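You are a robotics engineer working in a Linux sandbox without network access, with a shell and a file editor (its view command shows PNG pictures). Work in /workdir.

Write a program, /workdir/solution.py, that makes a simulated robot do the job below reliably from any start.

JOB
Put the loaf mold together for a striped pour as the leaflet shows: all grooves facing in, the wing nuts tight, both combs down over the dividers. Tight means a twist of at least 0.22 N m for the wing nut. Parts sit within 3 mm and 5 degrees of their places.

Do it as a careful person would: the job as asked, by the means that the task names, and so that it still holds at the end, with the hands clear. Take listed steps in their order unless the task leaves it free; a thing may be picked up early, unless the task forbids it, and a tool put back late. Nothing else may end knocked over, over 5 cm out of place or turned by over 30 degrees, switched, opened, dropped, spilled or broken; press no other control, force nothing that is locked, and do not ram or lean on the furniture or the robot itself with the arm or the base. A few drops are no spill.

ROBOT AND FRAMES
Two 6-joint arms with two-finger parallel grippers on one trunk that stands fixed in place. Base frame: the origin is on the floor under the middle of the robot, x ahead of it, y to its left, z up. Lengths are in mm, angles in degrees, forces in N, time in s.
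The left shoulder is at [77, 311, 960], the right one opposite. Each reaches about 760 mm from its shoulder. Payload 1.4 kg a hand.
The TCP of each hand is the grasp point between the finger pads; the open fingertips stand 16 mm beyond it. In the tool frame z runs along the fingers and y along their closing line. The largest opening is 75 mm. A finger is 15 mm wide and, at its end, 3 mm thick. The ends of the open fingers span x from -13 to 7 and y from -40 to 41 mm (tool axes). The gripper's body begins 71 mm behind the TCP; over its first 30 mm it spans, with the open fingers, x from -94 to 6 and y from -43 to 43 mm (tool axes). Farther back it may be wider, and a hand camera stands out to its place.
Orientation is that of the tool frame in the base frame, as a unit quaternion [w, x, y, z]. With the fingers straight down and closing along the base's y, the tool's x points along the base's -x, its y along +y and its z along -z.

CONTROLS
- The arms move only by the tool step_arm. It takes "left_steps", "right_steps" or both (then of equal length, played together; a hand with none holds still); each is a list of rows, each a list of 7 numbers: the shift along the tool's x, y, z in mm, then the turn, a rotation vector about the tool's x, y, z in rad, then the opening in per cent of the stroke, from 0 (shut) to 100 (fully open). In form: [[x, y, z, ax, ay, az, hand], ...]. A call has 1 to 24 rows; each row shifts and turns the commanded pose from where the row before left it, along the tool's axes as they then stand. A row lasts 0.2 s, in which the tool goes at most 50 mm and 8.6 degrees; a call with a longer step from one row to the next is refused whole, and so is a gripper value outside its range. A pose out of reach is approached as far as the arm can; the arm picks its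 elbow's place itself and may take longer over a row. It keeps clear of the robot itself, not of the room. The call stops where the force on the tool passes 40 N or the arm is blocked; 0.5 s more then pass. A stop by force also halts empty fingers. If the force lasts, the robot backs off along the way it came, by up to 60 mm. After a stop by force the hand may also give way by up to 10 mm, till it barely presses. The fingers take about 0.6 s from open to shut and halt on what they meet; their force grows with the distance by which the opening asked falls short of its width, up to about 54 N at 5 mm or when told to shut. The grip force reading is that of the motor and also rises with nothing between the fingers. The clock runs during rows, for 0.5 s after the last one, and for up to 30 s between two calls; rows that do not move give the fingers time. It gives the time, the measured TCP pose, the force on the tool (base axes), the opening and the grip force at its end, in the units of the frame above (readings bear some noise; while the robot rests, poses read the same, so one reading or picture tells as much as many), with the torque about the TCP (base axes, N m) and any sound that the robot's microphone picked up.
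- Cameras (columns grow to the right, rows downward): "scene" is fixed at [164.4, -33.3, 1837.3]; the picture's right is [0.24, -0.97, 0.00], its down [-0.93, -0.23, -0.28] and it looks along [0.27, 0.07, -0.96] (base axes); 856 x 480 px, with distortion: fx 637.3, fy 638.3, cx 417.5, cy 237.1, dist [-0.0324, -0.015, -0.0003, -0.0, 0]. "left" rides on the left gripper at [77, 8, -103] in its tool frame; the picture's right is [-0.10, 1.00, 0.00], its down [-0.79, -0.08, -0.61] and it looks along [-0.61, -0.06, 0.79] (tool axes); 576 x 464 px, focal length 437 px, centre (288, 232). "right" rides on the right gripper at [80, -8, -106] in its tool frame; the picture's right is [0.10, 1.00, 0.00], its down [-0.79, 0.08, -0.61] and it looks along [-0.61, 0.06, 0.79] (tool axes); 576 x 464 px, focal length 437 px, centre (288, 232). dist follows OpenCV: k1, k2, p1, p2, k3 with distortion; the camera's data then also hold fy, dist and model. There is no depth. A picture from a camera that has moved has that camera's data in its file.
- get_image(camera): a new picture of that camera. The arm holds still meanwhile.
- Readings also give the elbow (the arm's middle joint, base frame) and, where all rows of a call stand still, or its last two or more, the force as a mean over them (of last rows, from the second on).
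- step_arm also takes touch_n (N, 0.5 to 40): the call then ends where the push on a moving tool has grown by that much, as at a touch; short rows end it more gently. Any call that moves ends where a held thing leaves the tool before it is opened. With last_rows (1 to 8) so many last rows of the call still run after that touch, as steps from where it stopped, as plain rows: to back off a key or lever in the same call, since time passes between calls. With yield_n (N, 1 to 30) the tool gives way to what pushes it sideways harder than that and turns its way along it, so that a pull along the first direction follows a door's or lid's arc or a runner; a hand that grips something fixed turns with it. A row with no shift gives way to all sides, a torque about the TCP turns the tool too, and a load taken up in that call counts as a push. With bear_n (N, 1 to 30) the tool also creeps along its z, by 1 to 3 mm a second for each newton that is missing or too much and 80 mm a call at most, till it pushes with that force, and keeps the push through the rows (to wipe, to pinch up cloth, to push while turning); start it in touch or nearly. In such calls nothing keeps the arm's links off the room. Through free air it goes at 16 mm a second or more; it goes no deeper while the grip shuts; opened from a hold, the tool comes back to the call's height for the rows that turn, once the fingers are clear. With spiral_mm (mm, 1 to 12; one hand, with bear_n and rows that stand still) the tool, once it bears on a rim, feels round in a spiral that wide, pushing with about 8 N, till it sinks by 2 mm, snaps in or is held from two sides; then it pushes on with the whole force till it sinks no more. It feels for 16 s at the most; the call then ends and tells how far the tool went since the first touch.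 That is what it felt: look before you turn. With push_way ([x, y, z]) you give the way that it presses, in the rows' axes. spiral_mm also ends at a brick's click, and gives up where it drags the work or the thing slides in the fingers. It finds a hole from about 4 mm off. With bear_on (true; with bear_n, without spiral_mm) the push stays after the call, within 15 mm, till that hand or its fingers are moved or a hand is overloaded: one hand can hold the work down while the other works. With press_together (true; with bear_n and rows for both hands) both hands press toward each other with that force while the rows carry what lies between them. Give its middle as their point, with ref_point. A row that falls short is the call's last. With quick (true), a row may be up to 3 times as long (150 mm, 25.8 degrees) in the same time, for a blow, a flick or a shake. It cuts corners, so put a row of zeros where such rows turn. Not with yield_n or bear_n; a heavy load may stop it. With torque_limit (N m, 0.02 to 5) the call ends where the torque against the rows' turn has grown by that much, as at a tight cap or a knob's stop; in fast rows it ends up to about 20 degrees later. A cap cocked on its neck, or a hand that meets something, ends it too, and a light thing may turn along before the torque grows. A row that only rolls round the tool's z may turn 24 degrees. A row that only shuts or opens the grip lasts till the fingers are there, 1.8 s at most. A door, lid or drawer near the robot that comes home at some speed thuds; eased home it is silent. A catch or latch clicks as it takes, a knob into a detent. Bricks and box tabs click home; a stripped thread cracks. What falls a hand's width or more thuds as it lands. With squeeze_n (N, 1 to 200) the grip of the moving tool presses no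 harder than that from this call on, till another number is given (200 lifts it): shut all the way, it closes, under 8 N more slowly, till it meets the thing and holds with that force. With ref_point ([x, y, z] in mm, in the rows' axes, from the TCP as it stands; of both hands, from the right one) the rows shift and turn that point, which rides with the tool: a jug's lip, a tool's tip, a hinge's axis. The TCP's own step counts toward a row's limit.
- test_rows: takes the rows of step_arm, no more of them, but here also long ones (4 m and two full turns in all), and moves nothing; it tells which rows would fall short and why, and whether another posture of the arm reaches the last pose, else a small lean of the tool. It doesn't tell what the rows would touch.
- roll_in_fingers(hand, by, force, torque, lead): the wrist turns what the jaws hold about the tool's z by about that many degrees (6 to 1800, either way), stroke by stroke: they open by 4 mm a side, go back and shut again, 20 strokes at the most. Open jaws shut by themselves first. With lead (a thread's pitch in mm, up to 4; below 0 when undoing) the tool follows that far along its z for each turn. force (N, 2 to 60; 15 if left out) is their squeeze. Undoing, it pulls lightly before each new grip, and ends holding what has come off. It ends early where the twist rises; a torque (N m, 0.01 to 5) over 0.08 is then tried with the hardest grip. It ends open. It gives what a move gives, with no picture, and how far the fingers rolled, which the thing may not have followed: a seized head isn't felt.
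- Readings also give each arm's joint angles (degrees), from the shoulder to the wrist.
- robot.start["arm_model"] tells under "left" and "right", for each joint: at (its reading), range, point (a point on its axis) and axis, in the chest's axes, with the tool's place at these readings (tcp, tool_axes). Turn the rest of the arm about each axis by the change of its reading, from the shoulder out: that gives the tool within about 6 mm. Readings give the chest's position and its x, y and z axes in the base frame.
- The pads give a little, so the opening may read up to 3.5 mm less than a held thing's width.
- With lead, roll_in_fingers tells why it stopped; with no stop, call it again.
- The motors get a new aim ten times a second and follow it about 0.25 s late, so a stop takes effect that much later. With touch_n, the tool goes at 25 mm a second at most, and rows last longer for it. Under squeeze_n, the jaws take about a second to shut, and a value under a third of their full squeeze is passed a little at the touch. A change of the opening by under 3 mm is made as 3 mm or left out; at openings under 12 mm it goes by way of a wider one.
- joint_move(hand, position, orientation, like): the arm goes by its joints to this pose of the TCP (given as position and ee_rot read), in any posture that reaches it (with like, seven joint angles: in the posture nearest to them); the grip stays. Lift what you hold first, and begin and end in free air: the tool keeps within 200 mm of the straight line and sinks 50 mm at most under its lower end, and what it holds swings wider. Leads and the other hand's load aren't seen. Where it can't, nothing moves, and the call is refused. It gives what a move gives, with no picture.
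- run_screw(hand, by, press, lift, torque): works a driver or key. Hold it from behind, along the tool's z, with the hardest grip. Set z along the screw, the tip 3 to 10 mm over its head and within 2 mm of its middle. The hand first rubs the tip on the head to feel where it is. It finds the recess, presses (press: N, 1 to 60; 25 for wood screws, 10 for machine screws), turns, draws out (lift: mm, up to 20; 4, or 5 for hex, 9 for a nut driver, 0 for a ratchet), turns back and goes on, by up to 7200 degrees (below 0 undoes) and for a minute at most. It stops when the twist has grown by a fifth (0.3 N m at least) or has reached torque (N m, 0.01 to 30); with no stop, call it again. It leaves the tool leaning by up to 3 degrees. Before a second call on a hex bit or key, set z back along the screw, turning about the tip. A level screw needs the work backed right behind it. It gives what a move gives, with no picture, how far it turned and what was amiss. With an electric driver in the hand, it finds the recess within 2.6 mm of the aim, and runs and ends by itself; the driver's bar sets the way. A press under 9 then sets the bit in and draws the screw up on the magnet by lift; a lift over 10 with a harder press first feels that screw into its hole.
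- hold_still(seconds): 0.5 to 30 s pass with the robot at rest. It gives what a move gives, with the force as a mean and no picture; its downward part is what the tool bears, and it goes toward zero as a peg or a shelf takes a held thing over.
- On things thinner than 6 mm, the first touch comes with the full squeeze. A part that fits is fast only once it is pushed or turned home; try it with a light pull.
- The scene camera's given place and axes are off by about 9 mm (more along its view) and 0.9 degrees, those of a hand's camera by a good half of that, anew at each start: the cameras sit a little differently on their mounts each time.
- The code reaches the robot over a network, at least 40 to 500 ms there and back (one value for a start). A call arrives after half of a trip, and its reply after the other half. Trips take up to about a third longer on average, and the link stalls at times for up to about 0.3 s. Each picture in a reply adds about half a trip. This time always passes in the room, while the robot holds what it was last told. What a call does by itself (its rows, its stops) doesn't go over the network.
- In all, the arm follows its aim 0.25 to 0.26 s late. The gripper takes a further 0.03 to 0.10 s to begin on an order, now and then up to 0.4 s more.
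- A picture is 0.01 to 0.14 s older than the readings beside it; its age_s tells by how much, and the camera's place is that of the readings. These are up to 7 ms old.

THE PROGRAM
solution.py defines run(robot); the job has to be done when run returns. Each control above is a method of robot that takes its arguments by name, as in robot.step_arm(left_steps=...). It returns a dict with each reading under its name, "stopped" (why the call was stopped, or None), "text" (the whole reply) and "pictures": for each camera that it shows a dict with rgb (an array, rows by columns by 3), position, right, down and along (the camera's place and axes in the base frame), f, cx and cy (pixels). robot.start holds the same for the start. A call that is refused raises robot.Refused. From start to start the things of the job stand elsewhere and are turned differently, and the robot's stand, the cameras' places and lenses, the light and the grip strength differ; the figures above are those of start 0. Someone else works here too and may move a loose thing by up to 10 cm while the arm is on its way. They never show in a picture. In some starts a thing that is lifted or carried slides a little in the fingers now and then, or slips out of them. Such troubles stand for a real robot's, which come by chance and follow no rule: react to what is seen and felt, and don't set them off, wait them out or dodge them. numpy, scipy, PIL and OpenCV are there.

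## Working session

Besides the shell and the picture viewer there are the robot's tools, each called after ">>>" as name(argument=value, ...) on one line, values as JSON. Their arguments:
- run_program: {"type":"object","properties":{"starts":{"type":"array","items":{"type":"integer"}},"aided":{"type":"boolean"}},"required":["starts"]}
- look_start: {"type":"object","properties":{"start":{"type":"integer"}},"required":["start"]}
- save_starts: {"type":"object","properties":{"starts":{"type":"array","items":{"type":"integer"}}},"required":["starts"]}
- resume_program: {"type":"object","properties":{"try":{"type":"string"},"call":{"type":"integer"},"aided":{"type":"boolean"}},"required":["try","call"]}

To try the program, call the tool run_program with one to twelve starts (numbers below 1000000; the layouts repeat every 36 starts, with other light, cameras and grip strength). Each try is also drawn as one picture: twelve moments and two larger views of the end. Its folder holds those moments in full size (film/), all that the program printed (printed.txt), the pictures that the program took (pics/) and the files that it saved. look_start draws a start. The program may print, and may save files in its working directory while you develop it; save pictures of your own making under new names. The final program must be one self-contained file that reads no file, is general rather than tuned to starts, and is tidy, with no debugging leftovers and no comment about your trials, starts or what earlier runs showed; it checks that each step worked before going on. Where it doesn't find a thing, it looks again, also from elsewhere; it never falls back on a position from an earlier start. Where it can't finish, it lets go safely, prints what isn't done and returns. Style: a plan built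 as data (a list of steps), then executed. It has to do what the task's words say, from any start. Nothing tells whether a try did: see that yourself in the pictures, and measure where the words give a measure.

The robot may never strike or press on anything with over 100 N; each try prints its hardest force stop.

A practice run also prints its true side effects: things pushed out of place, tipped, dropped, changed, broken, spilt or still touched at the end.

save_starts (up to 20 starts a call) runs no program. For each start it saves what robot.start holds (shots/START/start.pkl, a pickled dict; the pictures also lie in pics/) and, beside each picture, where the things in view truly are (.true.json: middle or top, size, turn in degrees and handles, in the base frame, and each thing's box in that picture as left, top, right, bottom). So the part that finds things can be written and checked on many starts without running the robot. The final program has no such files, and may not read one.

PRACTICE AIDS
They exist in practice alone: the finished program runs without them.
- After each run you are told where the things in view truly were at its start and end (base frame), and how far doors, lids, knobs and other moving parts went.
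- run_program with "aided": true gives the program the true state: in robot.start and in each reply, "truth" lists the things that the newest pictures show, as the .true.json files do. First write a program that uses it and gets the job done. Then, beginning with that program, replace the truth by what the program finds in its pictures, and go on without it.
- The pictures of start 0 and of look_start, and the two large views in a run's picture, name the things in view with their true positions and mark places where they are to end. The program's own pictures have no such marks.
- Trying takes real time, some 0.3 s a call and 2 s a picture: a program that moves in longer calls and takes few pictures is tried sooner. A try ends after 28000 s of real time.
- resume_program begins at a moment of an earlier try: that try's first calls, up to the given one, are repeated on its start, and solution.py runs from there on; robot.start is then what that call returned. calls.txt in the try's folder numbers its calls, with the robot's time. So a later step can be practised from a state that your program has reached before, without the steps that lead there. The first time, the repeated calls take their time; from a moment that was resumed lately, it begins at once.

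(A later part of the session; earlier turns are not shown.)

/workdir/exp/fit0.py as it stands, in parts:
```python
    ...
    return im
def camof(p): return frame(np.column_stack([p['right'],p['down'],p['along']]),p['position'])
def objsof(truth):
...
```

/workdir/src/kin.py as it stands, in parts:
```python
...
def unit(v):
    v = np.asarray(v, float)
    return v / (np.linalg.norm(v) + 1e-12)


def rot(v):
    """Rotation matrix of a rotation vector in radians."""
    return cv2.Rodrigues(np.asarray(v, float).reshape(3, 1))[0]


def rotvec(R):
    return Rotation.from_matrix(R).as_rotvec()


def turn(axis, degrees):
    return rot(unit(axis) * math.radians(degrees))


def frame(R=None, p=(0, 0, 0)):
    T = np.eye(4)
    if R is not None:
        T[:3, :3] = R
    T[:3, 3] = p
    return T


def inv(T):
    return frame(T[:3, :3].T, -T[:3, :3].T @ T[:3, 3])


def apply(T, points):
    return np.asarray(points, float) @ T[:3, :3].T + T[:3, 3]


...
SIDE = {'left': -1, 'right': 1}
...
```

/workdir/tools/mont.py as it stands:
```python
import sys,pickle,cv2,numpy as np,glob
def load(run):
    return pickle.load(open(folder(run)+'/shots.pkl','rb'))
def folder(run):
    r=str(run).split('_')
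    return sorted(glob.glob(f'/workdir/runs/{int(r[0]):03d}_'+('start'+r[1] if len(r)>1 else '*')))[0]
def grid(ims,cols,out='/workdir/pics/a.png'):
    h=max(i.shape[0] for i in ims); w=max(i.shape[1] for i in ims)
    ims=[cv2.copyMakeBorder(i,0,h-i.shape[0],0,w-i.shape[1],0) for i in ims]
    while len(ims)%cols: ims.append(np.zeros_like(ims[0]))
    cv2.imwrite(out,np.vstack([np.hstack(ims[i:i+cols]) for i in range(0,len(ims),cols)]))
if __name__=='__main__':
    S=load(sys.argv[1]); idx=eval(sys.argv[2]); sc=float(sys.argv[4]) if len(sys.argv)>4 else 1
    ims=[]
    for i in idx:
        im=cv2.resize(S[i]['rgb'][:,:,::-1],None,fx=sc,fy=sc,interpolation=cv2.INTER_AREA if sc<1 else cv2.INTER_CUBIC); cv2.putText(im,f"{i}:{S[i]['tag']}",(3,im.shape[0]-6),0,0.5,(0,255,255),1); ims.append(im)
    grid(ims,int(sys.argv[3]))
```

View /workdir/pics/a.png

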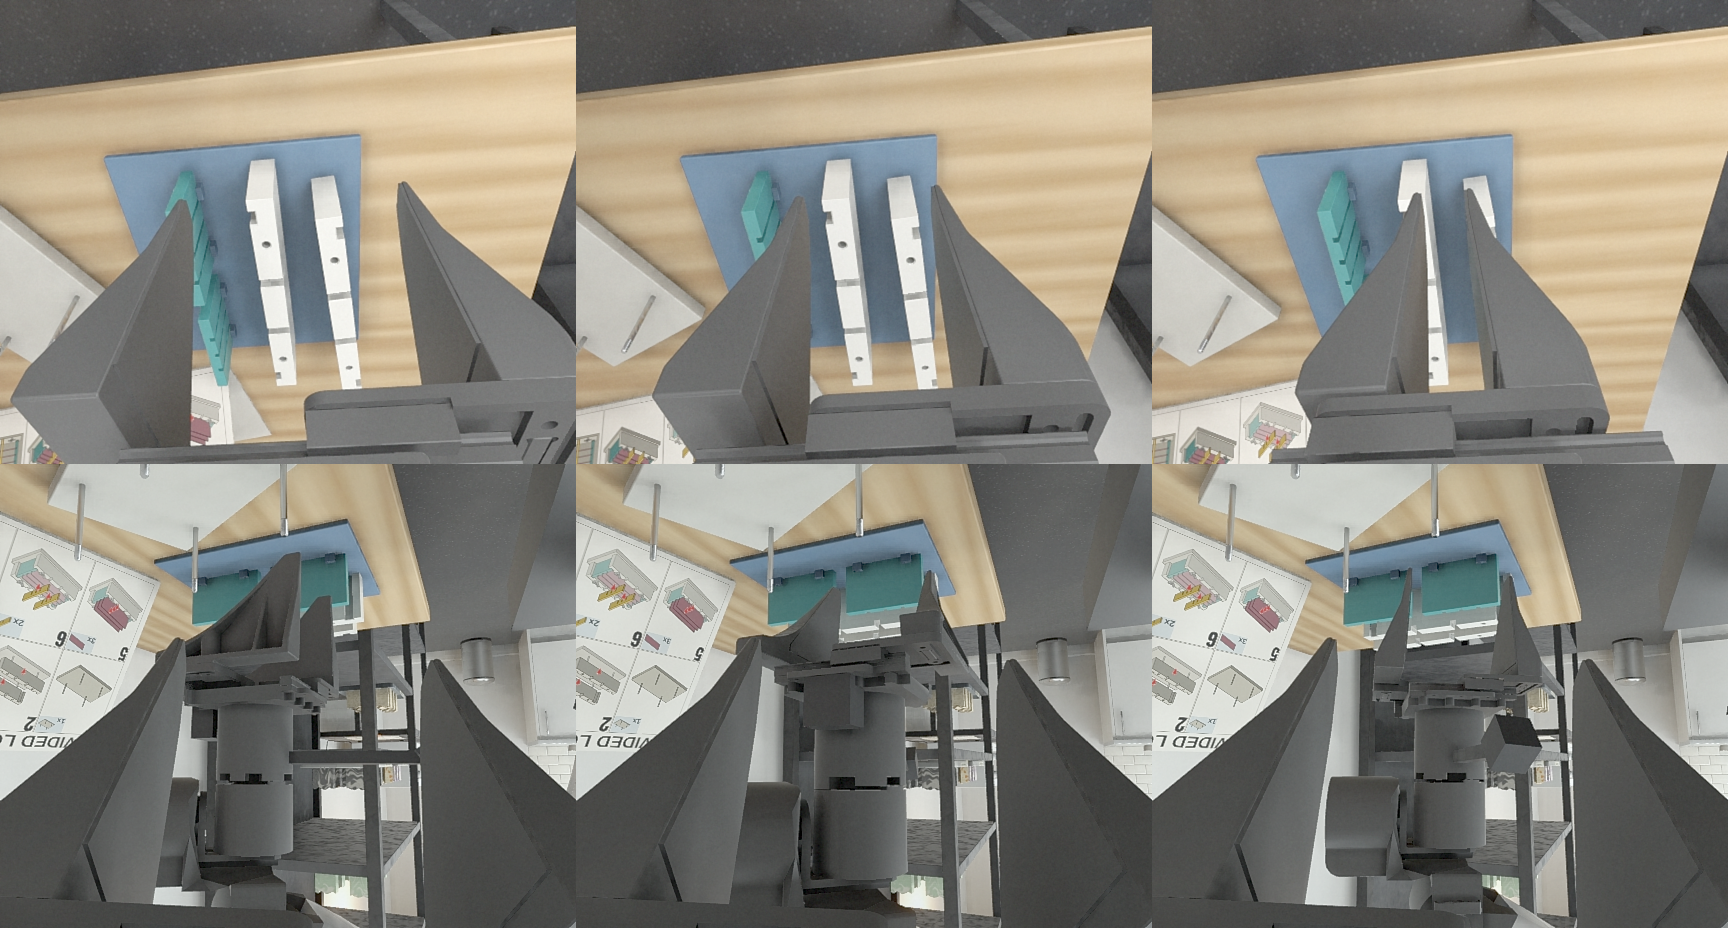

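```bash
cd /workdir; cat > src/shapes.py <<'E'

# ---------------------------------------------------------------- shapes of the parts

TABLE = 740.0
BOARD_THICK = 8.0
BASE_THICK = 12.0
WALL_HIGH = 70.0
STUD_X, STUD_Y, STUD_TOP = 75.0, 59.0, 98.0
GROOVE_X, NOTCH_X, NOTCH_DEEP = 106.0, 33.0, 8.0
LANE = 24.0
FAR = 999.0


class Shape:
    """Solid boxes, convex edges with their two face normals, and upright rods."""

    def __init__(self, colour, boxes, edges=(), normals=(), rods=()):
        self.colour = colour
        self.boxes = np.array(boxes, float).reshape(-1, 2, 3)
        self.edges = np.array(edges, float).reshape(-1, 2, 3)
        self.normals = np.array(normals, float).reshape(-1, 2, 3)
        self.rods = list(rods)
        self.bounds = np.array([self.boxes[:, 0].min(0), self.boxes[:, 1].max(0)])

    def add_ring(self, centre, radius, axis=Z, sides=12):
        u = unit(np.cross(axis, X if abs(axis[0]) < 0.9 else Y))
        a = np.arange(sides + 1) * 2 * np.pi / sides
        p = centre + radius * 1.02 * (np.outer(np.cos(a), u) + np.outer(np.sin(a), np.cross(axis, u)))
        self.edges = np.concatenate([self.edges, np.stack([p[:-1], p[1:]], 1)])
        self.normals = np.concatenate([self.normals, np.tile(axis, (sides, 2, 1))])

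    def add_boxes(self, boxes):
        self.boxes = np.concatenate([self.boxes, np.array(boxes, float)])
        self.bounds = np.array([self.boxes[:, 0].min(0), self.boxes[:, 1].max(0)])


def joined(items):
    """Merge (low, high, tag) items that continue each other along one axis."""
    for k in (2, 1, 0):
        rest = [j for j in range(3) if j != k]
        merged = []
        for lo, hi, tag in sorted(items, key=lambda it: it[0][k]):
            for m in merged:
                if m[2] == tag and m[1][k] == lo[k] and all(m[0][j] == lo[j] and m[1][j] == hi[j] for j in rest):
                    m[1][k] = hi[k]
                    break
            else:
                merged.append((list(lo), list(hi), tag))
        items = merged
    return items


def carved(colour, half_x, half_y, height, cuts=()):
    """A block standing on z = 0, less the given boxes."""
    lo, hi = [-half_x, -half_y, 0.0], [half_x, half_y, height]
    g = [sorted({lo[k], hi[k]} | {min(max(c[j][k], lo[k]), hi[k]) for c in cuts for j in (0, 1)}) for k in range(3)]
    mid = np.stack(np.meshgrid(*[(np.array(a[1:]) + a[:-1]) / 2 for a in g], indexing='ij'), -1)
    solid = np.ones(mid.shape[:3], bool)
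    for a, b in cuts:
        solid &= ~((mid > a) & (mid < b)).all(-1)
    cells = [([g[k][c[k]] for k in range(3)], [g[k][c[k] + 1] for k in range(3)], 0) for c in np.argwhere(solid)]
    lines = []
    for k in range(3):
        a, b = (k + 1) % 3, (k + 2) % 3
        M = np.transpose(np.pad(solid, 1), (k, a, b)).astype(int)[1:-1]
        count = M[:, :-1, :-1] + M[:, 1:, :-1] + M[:, :-1, 1:] + M[:, 1:, 1:]
        for i, j, m in np.argwhere(count == 1):
            p = np.zeros((2, 3))
            p[:, k], p[:, a], p[:, b] = g[k][i:i + 2], g[a][j], g[b][m]
            n = np.zeros((2, 3))
            n[0, a] = 1 if M[i, j, m:m + 2].any() else -1
            n[1, b] = 1 if M[i, j:j + 2, m].any() else -1
            lines.append((p[0], p[1], tuple(n.ravel())))
    lines = joined(lines)
    return Shape(colour, [c[:2] for c in joined(cells)], [e[:2] for e in lines], [e[2] for e in lines])


def part_shapes(D):
    """Every part has its length along x and its grooves, if any, toward -y."""
    both = (-1, 1)
    wall = carved('white', D['wl'], D['wt'], D['wh'],
                  [([s * D['gx'] - D['gw'], -FAR, -FAR], [s * D['gx'] + D['gw'], D['gd'] - 11, FAR]) for s in both] +
                  [([s * D['nx'] - D['nw'], -FAR, 70 - D['nd']], [s * D['nx'] + D['nw'], FAR, FAR]) for s in both])
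    for s in both:
        wall.add_ring(np.array([s * D['sx'], D['hy'], D['wh']]), D['hr'])
    plate = carved('teal', D['pl'], D['pt'], D['ph'],
                   [([s * D['py'] - D['pw'], -FAR, -FAR], [s * D['py'] + D['pw'], D['pd'] - 6, FAR]) for s in (-1, 0, 1)])
    comb = carved('yellow', D['cl'], D['ct'], D['ch'],
                  [([s * D['cy'] - D['cw'], -FAR, -FAR], [s * D['cy'] + D['cw'], FAR, D['cd']]) for s in (-1, 0, 1)])
    base = carved('white', D['bl'], D['bw'], D['bh'])
    base.rods = [(i * D['sx'], j * D['sy'], D['bh'], 86.0, D['sr']) for i in both for j in both]
    base.add_boxes([([x - 2, y - 2, z0], [x + 2, y + 2, STUD_TOP]) for x, y, z0, _, _ in base.rods])
    return {'wall': wall, 'plate': plate, 'comb': comb, 'base': base,
            'divider': carved('pink', D['dl'], D['dt'], D['dh']), 'board': carved('blue', D['rl'], D['rw'], D['rh'])}


DIM = dict(wl=125, wt=11, wh=70, gx=106, gw=7, gd=8, nx=33, nw=5, nd=8, sx=73, hy=0, hr=3.8, pl=55.5, pt=6, ph=70, py=24, pw=2.5, pd=5,
           bl=135, bw=80, bh=12, sy=59, sr=2.8, cl=72, ct=4, ch=38, cy=24, cw=2.5, cd=23, dl=104.5, dt=1.5, dh=85, rl=140, rw=120, rh=8)
SHAPES = part_shapes(DIM)


class Body:
    """Something with a pose: a part, a finger, or a bare frame such as a tool."""

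    def __init__(self, kind, T, shape=None):
        self.kind, self.T = kind, T
        self.shape = shape or SHAPES.get(kind)
E
cat > src/fit.py <<'E'

# ---------------------------------------------------------------- pictures

CHROMA = {'white': (0.0, 0.0), 'wood': (0.19, -0.30), 'blue': (-0.25, 0.22), 'teal': (-0.70, 0.04),
          'pink': (0.46, 0.17), 'yellow': (0.16, -0.85)}
CHROMA_SPREAD = {'white': 0.07, 'wood': 0.08, 'blue': 0.09, 'teal': 0.19, 'pink': 0.16, 'yellow': 0.19}
CLASSES = list(CHROMA) + ['dark']


def camera_frame(picture):
    R = np.column_stack([picture['right'], picture['down'], picture['along']])
    return frame(Rotation.from_matrix(R).as_matrix(), picture['position'])


def log_chroma(image):
    v = np.log(image + 8)
    return v[..., 0] - v[..., 1], v[..., 2] - v[..., 1]


def colour_cast(rgb):
    """The camera's tint, from where the wood and the neutral surfaces lie in chroma."""
    small = cv2.blur(rgb.astype(np.float32), (5, 5))[::4, ::4]
    a, b = log_chroma(small[small.max(-1) > 45])
    hist = np.histogram2d(a, b, 120, [[-0.6, 0.6], [-0.7, 0.5]])[0]
    hist = np.sqrt(cv2.GaussianBlur(hist, (0, 0), 2.0))
    best = (-1.0, 0.0, 0.0)
    for i in range(-12, 19):
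        for j in range(-20, 13):
            score = sum(w * hist[int(round(CHROMA[c][0] * 100)) + 60 + i, int(round(CHROMA[c][1] * 100)) + 70 + j]
                        for c, w in (('white', 2.0), ('wood', 1.0), ('blue', 0.3)))
            best = max(best, (score, i / 100, j / 100))
    return np.array(best[1:])


class View:
    """A picture whose camera rides on `holder` at `mount`."""

    def __init__(self, picture, holder, mount, cast, gap=None):
        self.holder, self.mount, self.gap = holder, mount, gap
        self.f = np.array([picture['f'], picture.get('fy') or picture['f']])
        self.centre = np.array([picture['cx'], picture['cy']]) - 0.5
        self.dist = picture.get('dist')
        self.rgb = np.ascontiguousarray(picture['rgb'][..., :3])
        self.size = np.array(self.rgb.shape[1::-1])
        self.smooth = cv2.GaussianBlur(self.rgb.astype(np.float32), (0, 0), 0.6)
        a, b = log_chroma(cv2.GaussianBlur(self.smooth, (0, 0), 0.6))
        a, b = a - cast[0], b - cast[1]
        like = np.stack([np.exp(-0.5 * np.sqrt(((a - u) ** 2 + (b - v) ** 2) / CHROMA_SPREAD[c] ** 2 + 1) * 3)
                         for c, (u, v) in CHROMA.items()], -1) + 1e-9
        like /= like.sum(-1, keepdims=True)
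        bright = self.smooth.max(-1)
        limit = 0.5 * np.percentile(bright[::4, ::4], 85)
        light = 1 / (1 + np.exp(np.clip((limit - bright) / (0.1 * limit), -20, 20)))
        dark = like[..., :1] * (1 - light[..., None])
        like[..., :1] -= dark
        self.classes = np.concatenate([like, dark], -1).astype(np.float32)
        self.blockers = []

    @property
    def T(self):
        return self.holder.T @ self.mount

    def share(self, colour):
        return np.ascontiguousarray(self.classes[..., CLASSES.index(colour)])

    def pixels(self, points):
        """Pixels of points given in the camera's frame."""
        xy = points[..., :2] / np.maximum(points[..., 2:], 1.0)
        if self.dist is not None:
            r2 = np.minimum((xy ** 2).sum(-1, keepdims=True), 1.5)
            xy = xy * (1 + self.dist[0] * r2 + self.dist[1] * r2 ** 2 + self.dist[4] * r2 ** 3)
        return xy * self.f + self.centre

    def project(self, points):
        return self.pixels(apply(inv(self.T), points))

    def inside(self, uv, margin=2):
        return ((uv >= margin) & (uv <= self.size - 1 - margin)).all(-1)

    def on_level(self, uv, z):
        """Where the rays through these pixels meet the horizontal plane at z."""
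        xy = seen = (np.asarray(uv, float) - self.centre) / self.f
        for _ in range(4 if self.dist is not None else 0):
            r2 = (xy ** 2).sum(-1, keepdims=True)
            xy = seen / (1 + self.dist[0] * r2 + self.dist[1] * r2 ** 2 + self.dist[4] * r2 ** 3)
        T = self.T
        d = np.concatenate([xy, np.ones_like(xy[..., :1])], -1) @ T[:3, :3].T
        return T[:3, 3] + d * (z - T[2, 3]) / np.minimum(d[..., 2:], -1e-3)


def lookup(image, uv):
    uv = uv.astype(np.float32)
    flat = uv.reshape(-1, 2)
    rows = np.resize(flat, (len(flat) // 1024 + 1, 1024, 2))
    out = cv2.remap(image, rows, None, cv2.INTER_LINEAR, borderMode=cv2.BORDER_REPLICATE)
    return out.reshape(-1, *image.shape[2:])[:len(flat)].reshape(uv.shape[:-1] + image.shape[2:])


def ray_spans(boxes, origin, direction):
    inverse_direction = 1 / np.where(np.abs(direction) < 1e-9, 1e-9, direction)[:, None]
    t0 = (boxes[None, :, 0] - origin[:, None]) * inverse_direction
    t1 = (boxes[None, :, 1] - origin[:, None]) * inverse_direction
    return np.minimum(t0, t1).max(-1), np.maximum(t0, t1).min(-1)


def sight(points, eye, bodies, colour=None):
    """Which points are hidden from the eye, and which have that colour behind them."""
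    hidden, backed = np.zeros(len(points), bool), np.zeros(len(points), bool)
    way = eye - points
    length = np.linalg.norm(way, axis=1)
    way = way / length[:, None]
    for body in bodies:
        R = body.T[:3, :3]
        p, d = (points - body.T[:3, 3]) @ R, way @ R
        near, far = ray_spans(body.shape.bounds[None], p, d)
        hit = np.flatnonzero(far[:, 0] > near[:, 0])
        if len(hit):
            near, far = ray_spans(body.shape.boxes, p[hit], d[hit])
            hidden[hit] |= ((far > np.maximum(near, 0) + 0.6) & (near < length[hit, None] - 20)).any(1)
            if body.shape.colour == colour:
                backed[hit] |= (np.minimum(far, -1) > near).any(1)
    return hidden, backed


# ---------------------------------------------------------------- fitting outlines

SPACING = 5.0
PEAKS = 5


def outline(shape, eye):
    """Edges, their face normals and whether they belong to a bare metal rod, as seen from the eye."""
    edges, normals = [shape.edges], [shape.normals]
    for x, y, z0, z1, r in shape.rods:
        toward = unit([eye[0] - x, eye[1] - y, 0])
        for side in (np.cross(Z, toward), -np.cross(Z, toward)):
            edges.append(np.array([[[x, y, z0], [x, y, z1]]]) + side * r)
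            normals.append(np.array([[unit(side + toward), unit(side - toward)]]))
    edges = np.concatenate(edges)
    return edges, np.concatenate(normals), np.arange(len(edges)) >= len(shape.edges)


class Trace:
    """Points along one body's edges in one view, with the image edges found across each."""

    def __init__(self, view, body, bodies, reach, spacing=SPACING):
        self.view, self.body, self.count = view, body, 0
        to_camera = inv(view.T) @ body.T
        eye = inv(to_camera)[:3, 3]
        edges, normals, rod = outline(body.shape, eye)
        way = eye - edges.mean(1)
        distance = np.linalg.norm(way, axis=1)
        facing = np.einsum('ijk,ik->ij', normals, way) > 0
        span = edges[:, 1] - edges[:, 0]
        length = np.linalg.norm(span, axis=1)
        n = np.ceil(length * view.f[0] / distance / spacing).astype(int) * facing.any(1)
        e = np.repeat(np.arange(len(n)), n)
        along = (np.arange(len(e)) - np.repeat(np.cumsum(n) - n, n) + 0.5) / n[e]
        P = edges[e, 0] + span[e] * along[:, None]
        Q = apply(to_camera, P)
        uv = view.pixels(Q)
        step = view.pixels(Q + (span[e] / n[e, None]) @ to_camera[:3, :3].T) - uv
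        size = np.linalg.norm(step, axis=1)
        keep = np.flatnonzero((Q[:, 2] > 30) & view.inside(uv, 3) & (size * n[e] > 1.5))
        if not len(keep):
            return
        hidden, backed = sight(apply(body.T, P[keep]), view.T[:3, 3], list(bodies) + view.blockers, body.shape.colour)
        keep, backed = keep[~hidden], backed[~hidden]
        if not len(keep):
            return
        e, P, Q, uv, size = e[keep], P[keep], Q[keep], uv[keep], size[keep]
        tangent = step[keep] / size[:, None]
        across = np.column_stack([-tangent[:, 1], tangent[:, 0]])
        outward = view.pixels(Q + normals[e].sum(1) @ to_camera[:3, :3].T * 0.2) - uv
        across *= np.where((outward * across).sum(1) < 0, -1, 1)[:, None]
        self.count, self.edge, self.points, self.uv, self.across = len(e), e, P, uv, across
        self.weight = np.minimum(1, size / SPACING) * np.where(rod[e], 0.6, 1)
        self.rim = ~facing[e].all(1)
        self._find_peaks(tangent, reach, self.rim & ~backed & ~rod[e], rod[e], np.minimum(size * n[e] / 4, 1.8))
        g = across * view.f / Q[:, 2:]
        g = np.column_stack([g, -(g * Q[:, :2]).sum(1) / Q[:, 2]])
        gb, gh = g @ to_camera[:3, :3], g @ view.mount[:3, :3].T
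        self.by_body = np.hstack([gb, np.cross(P, gb)])
        self.by_holder = -np.hstack([gh, np.cross(apply(view.mount, Q), gh)])

    def _find_peaks(self, tangent, reach, contour, rod, width):
        view = self.view
        t = np.arange(-reach - 3, reach + 4, dtype=float)
        line = self.uv[:, None] + self.across[:, None] * t[None, :, None]
        side = (tangent * width[:, None])[:, None]
        colour = (lookup(view.smooth, line - side) + lookup(view.smooth, line) + lookup(view.smooth, line + side)) / 3
        slope = np.linalg.norm(colour[:, 2:] - colour[:, :-2], axis=-1)
        contrast = slope[:, 2:-2] / (colour[:, 3:-3].mean(-1) + 40)
        a, b, c = slope[:, 1:-3], slope[:, 2:-2], slope[:, 3:-1]
        strength = contrast ** 2 / (contrast ** 2 + 0.09 ** 2) * ((b >= a) & (b > c)) * view.inside(line[:, 3:-3])
        own = lookup(view.share(self.body.shape.colour), line)
        inner, outer = own[:, 1:-5], own[:, 5:-1]
        gate = np.where(contour[:, None], inner * (1 - 0.7 * outer), np.maximum(inner, outer))
        strength *= np.where(rod[:, None], 0.6, 0.1 + 0.9 * gate)
        place = t[3:-3] + np.clip(0.5 * (a - c) / np.minimum(a - 2 * b + c, -1e-6), -0.5, 0.5)
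        best = np.argsort(-strength, axis=1)[:, :PEAKS]
        self.offsets = np.take_along_axis(place, best, 1)
        self.strengths = np.take_along_axis(strength, best, 1)

    def support(self, tolerance=1.3):
        """Per point, how well an image edge lies under it."""
        return (np.minimum(self.strengths / 0.25, 1) * (np.abs(self.offsets) < tolerance)).max(1)


class Tie:
    """A belief that `body` stands at `T` in `anchor`'s frame, with spreads in mm and degrees along its own axes."""

    def __init__(self, body, anchor, T, mm, degrees, about=None):
        self.body, self.anchor, self.T = body, anchor, T
        spread = np.concatenate([np.broadcast_to(mm, 3), np.radians(np.broadcast_to(degrees, 3))])
        self.root = np.diag(1 / spread) @ (np.eye(6) if about is None else adjoint(inv(about)))


def adjoint(T):
    R, p = T[:3, :3], T[:3, 3]
    A = np.zeros((6, 6))
    A[:3, :3] = A[3:, 3:] = R
    A[:3, 3:] = np.cross(p, R.T).T
    return A


def twist(T):
    return np.concatenate([T[:3, 3], rotvec(T[:3, :3])])


def untwist(x):
    return frame(rot(x[3:]), x[:3])


class Problem:
    """The fit, linearised about the present poses of the tied bodies."""

    CLUTTER = 0.04

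    def __init__(self, traces, ties):
        self.free = list({id(t.body): t.body for t in ties}.values())
        slot = {id(b): slice(6 * i, 6 * i + 6) for i, b in enumerate(self.free)}
        size = 6 * len(self.free)
        self.slot, self.H, self.g = slot, np.eye(size) * 1e-9, np.zeros(size)
        for tie in ties:
            relative = tie.body.T if tie.anchor is None else inv(tie.anchor.T) @ tie.body.T
            J = np.zeros((6, size))
            J[:, slot[id(tie.body)]] = tie.root
            if id(tie.anchor) in slot:
                J[:, slot[id(tie.anchor)]] = -tie.root @ adjoint(inv(relative))
            self.H += J.T @ J
            self.g -= J.T @ tie.root @ twist(inv(tie.T) @ relative)
        self.mean = np.linalg.solve(self.H, self.g)
        blocks = [np.zeros((0, size))]
        for trace in traces:
            J = np.zeros((trace.count, size))
            for body, part in ((trace.body, trace.by_body), (trace.view.holder, trace.by_holder)):
                if id(body) in slot:
                    J[:, slot[id(body)]] += part
            blocks.append(J)
        self.J = np.concatenate(blocks)
        self.offsets = np.concatenate([np.zeros((0, PEAKS))] + [t.offsets for t in traces])
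        self.strengths = np.concatenate([np.zeros((0, PEAKS))] + [t.strengths for t in traces])
        self.weight = np.concatenate([[]] + [t.weight for t in traces])
        self.information = self.H

    def _likeness(self, x, blur):
        return self.strengths * np.exp(-0.5 * ((self.offsets - (self.J @ x)[:, None]) / blur) ** 2)

    def settle(self, x, blurs):
        for blur in blurs:
            like = self._likeness(x, blur)
            total = like.sum(1)
            aim = (like * self.offsets).sum(1) / (total + 1e-12)
            w = self.weight * total / (total + self.CLUTTER) / max(blur, 1.0) ** 2
            self.information = self.H + (self.J.T * w) @ self.J
            x = np.linalg.solve(self.information, self.g + self.J.T @ (w * aim))
        return x

    def merit(self, x, blur):
        d = x - self.mean
        return self.weight @ np.log1p(self._likeness(x, blur).sum(1) / 0.15) - d @ self.H @ d

    def search(self, reach, tries=1500):
        """Draw poses from the beliefs and settle the most promising ones."""
        rng = np.random.default_rng(0)
        some = rng.permutation(len(self.weight))[:500]
        draws = self.mean + np.linalg.solve(np.linalg.cholesky(self.H).T, rng.normal(size=(len(self.g), tries))).T
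        blur = max(1.5, reach / 10)
        t = np.arange(-reach - 1, reach + 2)
        profile = (self.strengths[some, :, None] * np.exp(-0.5 * ((self.offsets[some, :, None] - t) / blur) ** 2)).max(1)
        index = np.clip(np.rint(draws @ self.J[some].T).astype(int) + reach + 1, 0, len(t) - 1)
        score = (profile * self.weight[some, None])[np.arange(len(some)), index].sum(1)
        starts = [np.zeros(len(self.g))] + list(draws[np.argsort(-score)[:8]])
        blurs = np.repeat(np.geomspace(blur * 1.3, 1.3, 4), 2)
        return max((self.settle(x, blurs) for x in starts), key=lambda x: self.merit(x, 1.5))

    def move(self, x):
        for body in self.free:
            body.T = body.T @ untwist(x[self.slot[id(body)]])

    def covariance(self, body):
        return np.linalg.inv(self.information)[self.slot[id(body)], self.slot[id(body)]]


def traces_of(views, targets, bodies, reach, spacing=SPACING):
    made = (Trace(view, body, bodies, reach, spacing) for view in views for body in targets)
    return [trace for trace in made if trace.count]


def fit(views, targets, bodies, ties, reach=12):
    """Move the tied bodies till the targets' edges lie on the pictures' edges; `bodies` may hide them."""
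    while reach > 6:
        problem = Problem(traces_of(views, targets, bodies, reach, 7.0), ties)
        problem.move(problem.search(reach))
        reach = reach * 2 // 5
    for blurs in ((2.0, 1.5, 1.2, 1.0, 1.0), (1.0, 0.8, 0.7, 0.7)):
        traces = traces_of(views, targets, bodies, 5)
        problem = Problem(traces, ties)
        x = problem.settle(np.zeros(len(problem.g)), blurs)
        problem.move(x)
    start = 0
    for trace in traces:
        trace.offsets = trace.offsets - (problem.J[start:start + trace.count] @ x)[:, None]
        start += trace.count
    problem.traces = traces
    return problem


def evidence(traces, body):
    """The share of a body's visible edges that the pictures bear out, and how much edge was in view."""
    mine = [t for t in traces if t.body is body]
    seen = sum(t.weight.sum() for t in mine)
    return sum(t.weight @ t.support() for t in mine) / max(seen, 1e-6), seen
E
cat > tools/dbg.py <<'E'
# debugging helpers (exec after the sources)
import sys,pickle,json,glob
sys.path.insert(0,'/workdir/tools')
from mont import load,grid,folder
np.set_printoptions(precision=2,suppress=True,linewidth=220)
def overlay(view,targets,bodies,sc=1,crop=None):
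    im=cv2.resize(np.ascontiguousarray(view.rgb[:,:,::-1]),None,fx=sc,fy=sc,interpolation=cv2.INTER_CUBIC)
    for t in traces_of([view],targets,bodies,4,3.0):
        for u,s in zip((t.uv+.5)*sc-.5,t.support()):
            c=(0,255,0) if s>.5 else (0,0,255)
            x,y=int(u[0]+.5),int(u[1]+.5); im[y:y+1+(sc>1.5),x:x+1+(sc>1.5)]=c
    if crop: im=im[int(crop[1]*sc):int(crop[3]*sc),int(crop[0]*sc):int(crop[2]*sc)]
    return np.ascontiguousarray(im)
def truth_bodies(truth):
    o=[]
    for t in truth:
        k=t['name'].split()[-1]
        if k in('nut','leaflet'): continue
        yaw=t['yaw']+{'plate':-90,'comb':90,'board':90}.get(k,0)
        b=Body(k,frame(turn(Z,yaw),[*t['centre'][:2],t['foot_top_z'][0]])); b.truth=t; o.append(b)
    return o
def all_truth(s):
    th={}
    for c in ('scene','left','right'):
        for t in json.load(open(f'/workdir/shots/{s%36}/pics/000_{c}.true.json'))['things']: th[(t['name'],tuple(t['centre']))]=t
    return list(th.values())
def read_pose(r,h):
    q=r[h+'_ee_rot']; return frame(Rotation.from_quat([*q[1:],q[0]]).as_matrix(),r[h+'_position'])
def classpic(v):
    pal=np.array([[255,255,255],[60,130,190],[200,80,0],[160,160,0],[180,80,255],[0,255,255],[40,40,40]],np.float32)
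    return (v.classes@pal).astype(np.uint8)
E
cat > exp/t_class.py <<'E'
for f in ('src/kin','src/shapes','src/fit','tools/dbg'): exec(open(f'/workdir/{f}.py').read())
ims=[]
for s,h in [(1,'right'),(4,'left'),(6,'left'),(10,'right'),(12,'left'),(3,'right'),(8,'left'),(9,'right'),(7,'left')]:
    p=pickle.load(open(f'/workdir/shots/{s}/start.pkl','rb'))['pictures'][h]
    t0=time.time(); c=colour_cast(p['rgb']); v=View(p,Body('tool',np.eye(4)),np.eye(4),c); print(s,h,c,time.time()-t0)
    ims+= [cv2.resize(a,(288,232),interpolation=cv2.INTER_AREA) for a in (p['rgb'][:,:,::-1],classpic(v))]
grid(ims,6)
E
python3 exp/t_class.py
```

```text
1 right [-0.08  0.01] 0.06775140762329102
4 left [ 0.08 -0.08] 0.039183855056762695
6 left [ 0.12 -0.12] 0.03611159324645996
10 right [ 0.1  -0.13] 0.03957366943359375
12 left [ 0.07 -0.08] 0.04078936576843262
3 right [ 0.03 -0.07] 0.04005146026611328
8 left [ 0.03 -0.07] 0.04224085807800293
9 right [ 0.03 -0.06] 0.04235482215881348
7 left [-0.01 -0.02] 0.043791770935058594
```

View /workdir/pics/a.png

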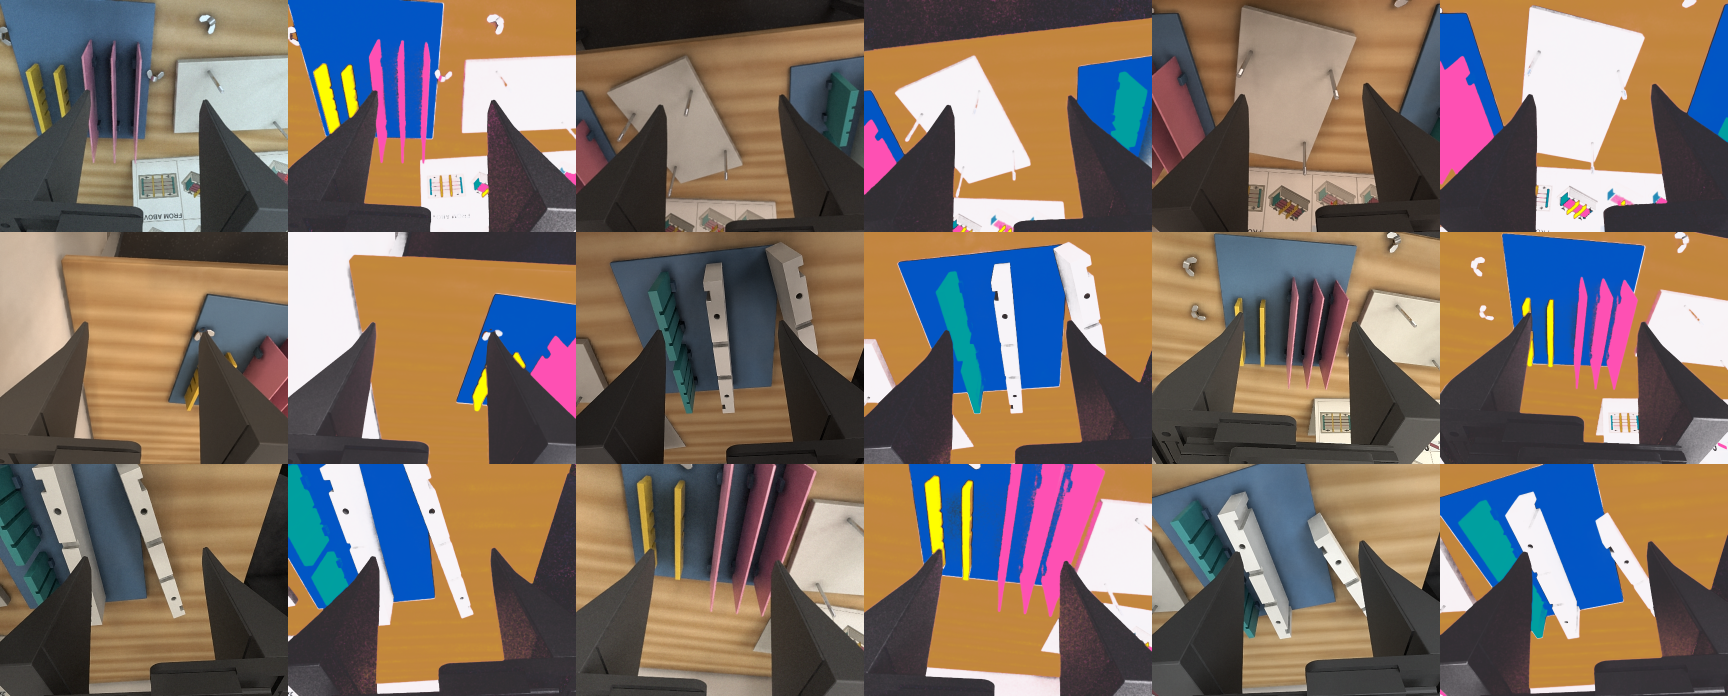

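```bash
cd /workdir; cat > exp/t_finger0.py <<'E'
for f in ('src/kin','src/shapes','src/fit','tools/dbg'): exec(open(f'/workdir/{f}.py').read())
from scipy import ndimage
for run,h,i0 in (('5_0','left',0),('5_8','left',0),('5_0','right',7),('5_8','right',7)):
    S=load(run); res={}
    M=inv(read_pose(S[i0]['read'],h))@camera_frame(S[i0])
    Rr=np.column_stack([Y,np.cross(unit(M[:3,2]*[1,0,1]),Y),unit(M[:3,2]*[1,0,1])])
    K=np.array([[436.6,0,287.5],[0,436.6,231.5],[0,0,1]]); H=K@Rr.T@M[:3,:3]@np.linalg.inv(K)
    cast=colour_cast(S[i0]['rgb']); masks=[]
    for k in range(5):
        v=View(S[i0+k],None,None,cast); d=((v.smooth.max(-1)<np.percentile(v.smooth.max(-1),85)*.52)&(v.share('dark')+v.share('white')+v.share('pink')>.5)).astype(np.float32)
        masks.append(cv2.warpPerspective(cv2.GaussianBlur(d,(0,0),.7),H,(576,464)))
    print(run,h,M[:3,3])
    top=[r for r in range(150,260) if masks[3][r,200:380].max()>.5][0]
    for r in [top+2,top+8,top+16,top+25]+list(range(top+40,400,25)):
        cols=[]
        for k in range(5):
            m=masks[k][r]; lab,n=ndimage.label(m>.5); runs=[np.flatnonzero(lab==j+1) for j in range(n)]
            gap=S[i0+k]['read'][h+'_finger_gap']; mid=287.5-M[1,3]*436.6/110
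            L=[q for q in runs if q[-1]<mid+10 and len(q)>1]; R=[q for q in runs if q[0]>mid-10 and len(q)>1]
            if L and R: cols.append([gap/2,L[-1][0]-.5,L[-1][-1]+.5,R[0][0]-.5,R[0][-1]+.5])
        cols=np.array(cols); out=[]
        if len(cols)<3: continue
        for j,s in ((1,-1),(2,-1),(3,1),(4,1)):
            ok=(cols[:,j]>5)&(cols[:,j]<570)
            if ok.sum()<2: continue
            a,b=np.polyfit(s*cols[ok,0],cols[ok,j],1); Zc=436.6/a
            out.append(M[:3,3]+Rr@np.array([(b-287.5)/436.6,(r-231.5)/436.6,1])*Zc)
        print('  ',r,*[np.round(o,1) for o in out])
E
python3 exp/t_finger0.py
```

```text
5_0 left [  77.07    7.4  -103.53]
   191 [-3.9 -1.7 24.7] [-7.  -1.1 29.6] [-995.5  653.  1595.1] [-997.2  665.5 1597.9]
   200 [-6.  -3.7 22.3] [-9.2  0.1 27.1] [-8.   0.3 25.3] [-6.   4.  22.3]
   215 [ 1028.3   282.4 -1441.8] [-462.2  -86.   655.2] [-13.    0.1  23.2] [-5.2  5.4 12.2]
   240 [ 501.   116.6 -633. ] [-1957.7  -313.1  2437.8] [-20.1   0.1  17.8] [-6.2  8.1  0.5]
   265 [ -4.3 -11.9 -13. ] [-26.6   0.4  11.8] [-24.2  -0.4   9.2] [ -5.5  12.5 -11.7]
   290 [ -2.7 -15.2 -24.3] [-32.6  -0.2   5.4] [-31.1   0.3   3.9] [ -5.8  16.8 -21.3]
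   315 [ -2.8 -18.9 -32.6] [-39.   -0.6  -0.4] [-37.4   0.8  -1.9] [ 13.2  13.9 -46.8]
   340 [ -3.4 -22.2 -39.6] [-44.3  -1.1  -7.1] [-42.6   1.1  -8.4] [ 11.7  17.8 -51.6]
   365 [ -5.3 -24.9 -45. ] [-52.9  -2.5 -11.1] [-49.9   1.8 -13.2] [  1.   22.3 -49.4]
   390 [ -8.4 -25.4 -49.1] [-60.4  -3.2 -16. ] [-55.5   2.1 -19.2] [-15.   28.1 -44.9]
5_8 left [  79.57    7.9  -106.61]
   152 [ 15372.8   1998.  -29718.8] [ 1.27e+17  1.49e+16 -2.46e+17] [-15213.7  -1982.2  29505.5] [-1.27e+17 -1.49e+16  2.46e+17]
   158 [ 1.02e+17  1.32e+16 -1.91e+17] [  7878.6    943.6 -14726.4] [-1.02e+17 -1.32e+16  1.91e+17] [-7719.5  -927.8 14513.2]
   166 [ 1.04e+17  1.26e+16 -1.87e+17] [ 1.34e+17  1.49e+16 -2.40e+17] [-1.04e+17 -1.26e+16  1.87e+17] [-1.34e+17 -1.49e+16  2.40e+17]
   175 [ 1.08e+17  1.26e+16 -1.85e+17] [ 1.38e+17  1.49e+16 -2.37e+17] [-1.08e+17 -1.26e+16  1.85e+17] [-1.38e+17 -1.49e+16  2.37e+17]
   190 [ 1.14e+17  1.26e+16 -1.80e+17] [ 1.46e+17  1.49e+16 -2.31e+17] [-1.14e+17 -1.26e+16  1.80e+17] [-1.46e+17 -1.49e+16  2.31e+17]
   215 [ 1.16e+17  1.14e+16 -1.62e+17] [ 7.27e+16  6.60e+15 -1.02e+17] [-1.16e+17 -1.14e+16  1.62e+17] [-7.27e+16 -6.60e+15  1.02e+17]
   240 [-279.3 -102.2  340.6] [-375.1  -72.7  459.9] [-375.    16.7  459.8] [-285.8   49.8  348.6]
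   265 [  7.7 -13.7 -26.8] [-17.8   0.4   1.4] [-16.1   1.1  -0.5] [ 30.    7.8 -51.6]
   290 [  7.5 -17.3 -35.2] [-25.7  -1.2  -2.3] [-22.1   1.6  -5.9] [ 30.7  11.2 -58.2]
   315 [  8.8 -19.5 -43.9] [-30.9  -1.8  -8.7] [-29.    2.4 -10.4] [ 37.    5.9 -68.9]
   340 [ 11.1 -21.3 -52.4] [-39.1  -3.4 -12.5] [-42.3   4.5 -10. ] [ 22.6  14.2 -61.5]
   365 [ 11.5 -22.3 -58.3] [-53.5  -7.1 -12.2] [-49.2   5.1 -15.2] [ 13.9  17.3 -60. ]
   390 [ 64.   12.7 -96.7] [-56.   -6.7 -20.5] [-59.9   6.7 -18.1] [  7.1  12.3 -60.6]
5_0 right [  79.48   -8.34 -106.81]
   152 [-3.26e+16 -1.33e+16  6.32e+16] [-3.48e+16 -1.30e+16  6.73e+16] [ 1.62e+16 -1.46e+16 -3.13e+16] [ 15435.3 -14116.9 -29839.7]
   158 [-3.34e+16 -1.33e+16  6.26e+16] [-7704.  -2794.6 14483.7] [ 1.12e+16 -9.80e+15 -2.09e+16] [ 1.92e+16 -1.71e+16 -3.61e+16]
   166 [-7.39e+16 -2.79e+16  1.33e+17] [-6.61e+16 -2.28e+16  1.19e+17] [-7908.6  6680.3 14243.7] [ 1.15e+16 -9.80e+15 -2.07e+16]
   175 [-6.35e+16 -2.29e+16  1.09e+17] [-2.56e+16 -8.44e+15  4.39e+16] [ 2.38e+16 -1.92e+16 -4.08e+16] [ 2.11e+16 -1.72e+16 -3.62e+16]
   190 [ 3.2  0.6 14.4] [ 3.2  4.6 14.3] [9.6 4.8 4.2] [11.5  8.   1.1]
   215 [-12.5  -3.1  22.3] [-5.9  4.9 13. ] [0.2 5.1 4.5] [ 10.8  10.7 -10.4]
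   240 [-31.6  -8.7  31.6] [-16.9   4.5  13.3] [-6.4  5.5  0.2] [ 11.4  12.2 -21.9]
   265 [-69.7 -22.1  58.7] [-27.9   4.3  12.4] [-17.5   7.3   0.8] [-114.7   89.1  108.7]
   290 [-133.5  -44.8  104.2] [-41.1   3.7  12.7] [-32.4  10.4   4.1] [-420.   290.9  388. ]
   315 [-271.8  -93.8  204.4] [-56.4   3.   13.6] [-48.1  13.7   6.2] [ 301.1 -165.5 -303.2]
   340 [ 335.2   79.6 -309.6] [-84.1   2.1  22.9] [-66.1  17.3   8.6] [ 197.5  -96.  -200.4]
   365 [ 244.3   58.1 -223.8] [-108.4    1.2   26.6] [-32.3   6.9 -27.5] [-42.7  67.9 -20.1]
   390 [ 214.1   50.7 -192.3] [-139.     0.6   31.9] [-34.6   6.5 -34.4]
5_8 right [  79.47   -8.42 -107.19]
   190 [10.  -7.8  3.4] [ 7.4 -6.1  7.5] [ 7.1 -4.3  8. ] [10.2 -2.9  2.9]
   196 [ 9.9 -8.7  0.2] [ 6.5 -5.6  5.4] [ 0.4 -3.3 14.9] [-4.8  2.6 22.9]
   204 [ 9.7 -9.4 -3.7] [ 3.6 -5.7  5.3] [-56.5   8.9  94.6] [-118.2   36.2  186. ]
   213 [  9.  -10.5  -7.1] [-0.9 -6.2  6.9] [-63.7   8.9  96. ] [-187.2   60.   271.5]
   228 [  9.6 -11.5 -14.9] [-4.7 -6.   4. ] [-15.6  -2.1  18.4] [-36.1  16.7  45.5]
   253 [ 10.  -14.2 -25.6] [-10.6  -6.3  -1.3] [-123.2   16.9  130.9] [ 779.4 -275.5 -929.5]
   278 [  9.9 -17.9 -34.3] [-17.8  -7.   -5.3] [-76.5   6.   56.2] [ 474.9 -183.8 -521.5]
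   303 [  9.4 -21.5 -41.6] [-26.4  -7.9  -8.1] [-248.3   31.8  199.7] [ 212.   -71.4 -231.3]
   328 [ 29.5 -10.2 -65.3] [-28.2  -7.5 -17. ] [-25.5  -3.8 -19.2] [ 11.2  12.5 -50. ]
   353 [-16.  -39.  -35.6] [-41.5  -9.8 -16.5] [-29.4  -3.9 -25.6] [ 11.7  14.8 -56.4]
   378 [-48.7 -57.  -21.2] [-42.7  -8.9 -25.2] [-34.4  -3.5 -30.8] [  7.1  20.1 -58.6]
```

```bash
cd /workdir; cat > exp/t_finger1.py <<'E'
for f in ('src/kin','src/shapes','src/fit','tools/dbg'): exec(open(f'/workdir/{f}.py').read())
ZS=np.array([14,9,2,-6,-15,-25,-36,-47.]); ZB=np.array([14,9,4,-2,-8,-14,-20,-26.])
def finger(p,s):
    xf=p[0]+p[1]*ZS/50; zs=ZS.copy(); zb=ZB.copy(); zs[0]=zb[0]=p[2]
    yo,xb=p[3:11],p[11:19]; yi=p[19]*np.maximum(0,-zb)/25; yc=p[20]*np.maximum(0,-zs)/50
    A=np.column_stack([xf,s*yo,zs]); B=np.column_stack([xb,s*yi,zb]); C=np.column_stack([xf,s*yc,zs]); E=[];N=[]
    for k in range(7):
        E.append(A[k:k+2]); N.append([X,unit(np.cross(X,A[k+1]-A[k]))*s])
        E.append(B[k:k+2]); N.append([-s*Y,unit(np.cross(Y,B[k+1]-B[k]))])
    E+=[[A[0],C[0]],[C[0],B[0]],[C[0],C[3]],[C[3],C[6]]]; N+=[[X,Z],[-s*Y,Z],[X,-s*Y],[X,-s*Y]]
    return Shape('dark',[[[500,500,500],[501,501,501]]],E,N)
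p=np.array([7,0,14, 2.5,3.5,5,7,10,13,17,21, 0,-5,-10,-18,-26,-35,-44,-53, 0,0.])
data=[]
for run in ('5_0','5_8'):
    S=load(run)
    for h,i0 in (('left',0),('right',7)):
        M=inv(read_pose(S[i0]['read'],h))@camera_frame(S[i0]); cam=Body('cam',M.copy()); cast=colour_cast(S[i0]['rgb'])
        data.append((cam,M,[View(S[i0+k],cam,np.eye(4),cast,S[i0+k]['read'][h+'_finger_gap']) for k in range(4)],h))
for s in range(1,36):
    if s==8: continue
    d=pickle.load(open(f'/workdir/shots/{s}/start.pkl','rb'))
    for h in SIDE:
        M=inv(read_pose(d,h))@camera_frame(d['pictures'][h]); cam=Body('cam',M.copy())
        data.append((cam,M,[View(d['pictures'][h],cam,np.eye(4),colour_cast(d['pictures'][h]['rgb']),d[h+'_finger_gap'])],h))
def fingers(p,gap): return [Body('f',frame(None,[0,s*gap/2,0]),finger(p,s)) for s in(-1,1)]
def trs(views,p,reach): return [t for v in views for t in traces_of([v],fingers(p,v.gap),[],reach)]
for it in range(7):
    H=np.diag(1/np.array([2,1,2]+[3]*8+[6]*8+[1,1.])**2); g=np.zeros(len(p)); sup=[]
    for cam,M,views,h in data:
        ties=[Tie(cam,None,M,3.5,0.4)]
        for reach in ([45,16] if it<3 else [10]):
            P=Problem(trs(views,p,reach),ties); P.move(P.search(reach))
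        T=trs(views,p,8); P=Problem(T,ties); bl=[4,3,2,1.5,1,1,1][it]
        x=P.settle(np.zeros(6),[bl]*3); like=P._likeness(x,bl); tot=like.sum(1); aim=(like*P.offsets).sum(1)/(tot+1e-12); w=P.weight*tot/(tot+.04)
        Js=[]
        for t in T:
            s=int(np.sign(t.body.T[1,3])); e0=t.body.shape.edges[t.edge]; a=np.linalg.norm(t.points-e0[:,0],axis=1)/np.linalg.norm(e0[:,1]-e0[:,0],axis=1)
            J=np.zeros((t.count,len(p)))
            for k in range(len(p)):
                q=p.copy(); q[k]+=.01; key=(k,s,it)
                if key not in globals().setdefault('cache',{}): cache[key]=finger(q,s).edges
                e=cache[key][t.edge]; d=(e[:,0]+(e[:,1]-e[:,0])*a[:,None]-t.points)/.01; J[:,k]=(d*t.by_body[:,:3]).sum(1)
            Js.append(J)
        Js=np.concatenate(Js); A=P.H+(P.J.T*w)@P.J; B=(P.J.T*w)@Js; b=P.g+P.J.T@(w*aim)
        H+=(Js.T*w)@Js-B.T@np.linalg.solve(A,B); g+=Js.T@(w*aim)-B.T@np.linalg.solve(A,b); P.move(x)
        sup.append(np.mean(np.concatenate([t.support() for t in T])))
    p=p+np.linalg.solve(H,g); print(it,p,np.mean(sup),np.min(sup))
D=np.array([np.r_[cam.T[:3,3]-M[:3,3],np.degrees(rotvec(cam.T[:3,:3]@M[:3,:3].T))] for cam,M,v,h in data])
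print(D[:4]); print(D.mean(0),D.std(0),np.abs(D).max(0))
pickle.dump(p,open('/tmp/fingerp.pkl','wb'))
grid([overlay(v,fingers(p,v.gap),[],1.5,(0,130,576,420)) for v in (data[0][2][0],data[0][2][3],data[1][2][0],data[3][2][2],data[10][2][0],data[21][2][0])],2)
E
time python3 exp/t_finger1.py
```

```text
0 [  7.95  -1.23  14.3    2.14   3.14   4.42   5.44   8.1   11.94  16.17  20.32  -2.84  -9.21 -13.87 -21.84 -28.35 -33.84 -46.13 -58.9    1.93   0.5 ] 0.43668637 0.31379938
1 [  7.81  -1.02  15.47   1.84   3.09   4.35   5.41   7.68  11.78  16.12  20.49  -6.05 -11.73 -16.71 -21.52 -27.91 -34.17 -38.26 -55.38   2.39   1.81] 0.6624711 0.5226339
2 [  7.73  -0.93  16.2    1.91   3.32   4.46   5.58   7.78  11.91  16.23  20.62  -5.45 -11.95 -16.58 -21.22 -27.03 -33.1  -38.4  -41.51   1.95   2.35] 0.8459443 0.75740224
3 [  7.28  -0.87  14.67   2.04   3.18   4.39   5.49   7.45  11.53  15.92  20.34  -5.37 -10.37 -15.27 -20.02 -25.21 -30.44 -36.42 -41.79   1.41   2.6 ] 0.891266 0.7923752
4 [  7.09  -0.82  13.58   2.15   3.07   4.28   5.48   7.19  11.23  15.65  20.08  -5.27  -9.15 -14.07 -19.15 -24.25 -29.29 -34.39 -39.69   1.28   2.75] 0.91032887 0.80381894
5 [  6.94  -0.72  12.78   2.19   3.04   4.21   5.51   7.08  11.09  15.55  20.    -5.15  -8.39 -13.15 -18.55 -23.57 -28.69 -33.72 -38.78   1.23   2.92] 0.91146576 0.80840343
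6 [  6.82  -0.68  12.38   2.24   3.05   4.2    5.55   7.07  11.05  15.52  19.98  -5.06  -8.04 -12.69 -18.25 -23.29 -28.39 -33.46 -38.52   1.22   3.05] 0.9074594 0.7854772
[[ 11.    -1.1  -13.96  -0.02   0.13  -0.46]
 [ -4.53  -5.23   7.47   0.03  -0.24  -0.2 ]
 [ -1.38  -2.43  -2.63   0.04  -0.14  -0.96]
 [ -3.6    5.29   6.67   0.12   0.25  -0.13]]
[-0.06 -0.79 -0.81 -0.16 -0.03 -0.27] [4.49 3.22 5.53 0.33 0.3  0.5 ] [14.14  9.08 16.25  0.99  0.89  1.45]
real	0m18.382s
user	0m28.577s
sys	0m1.634s
```

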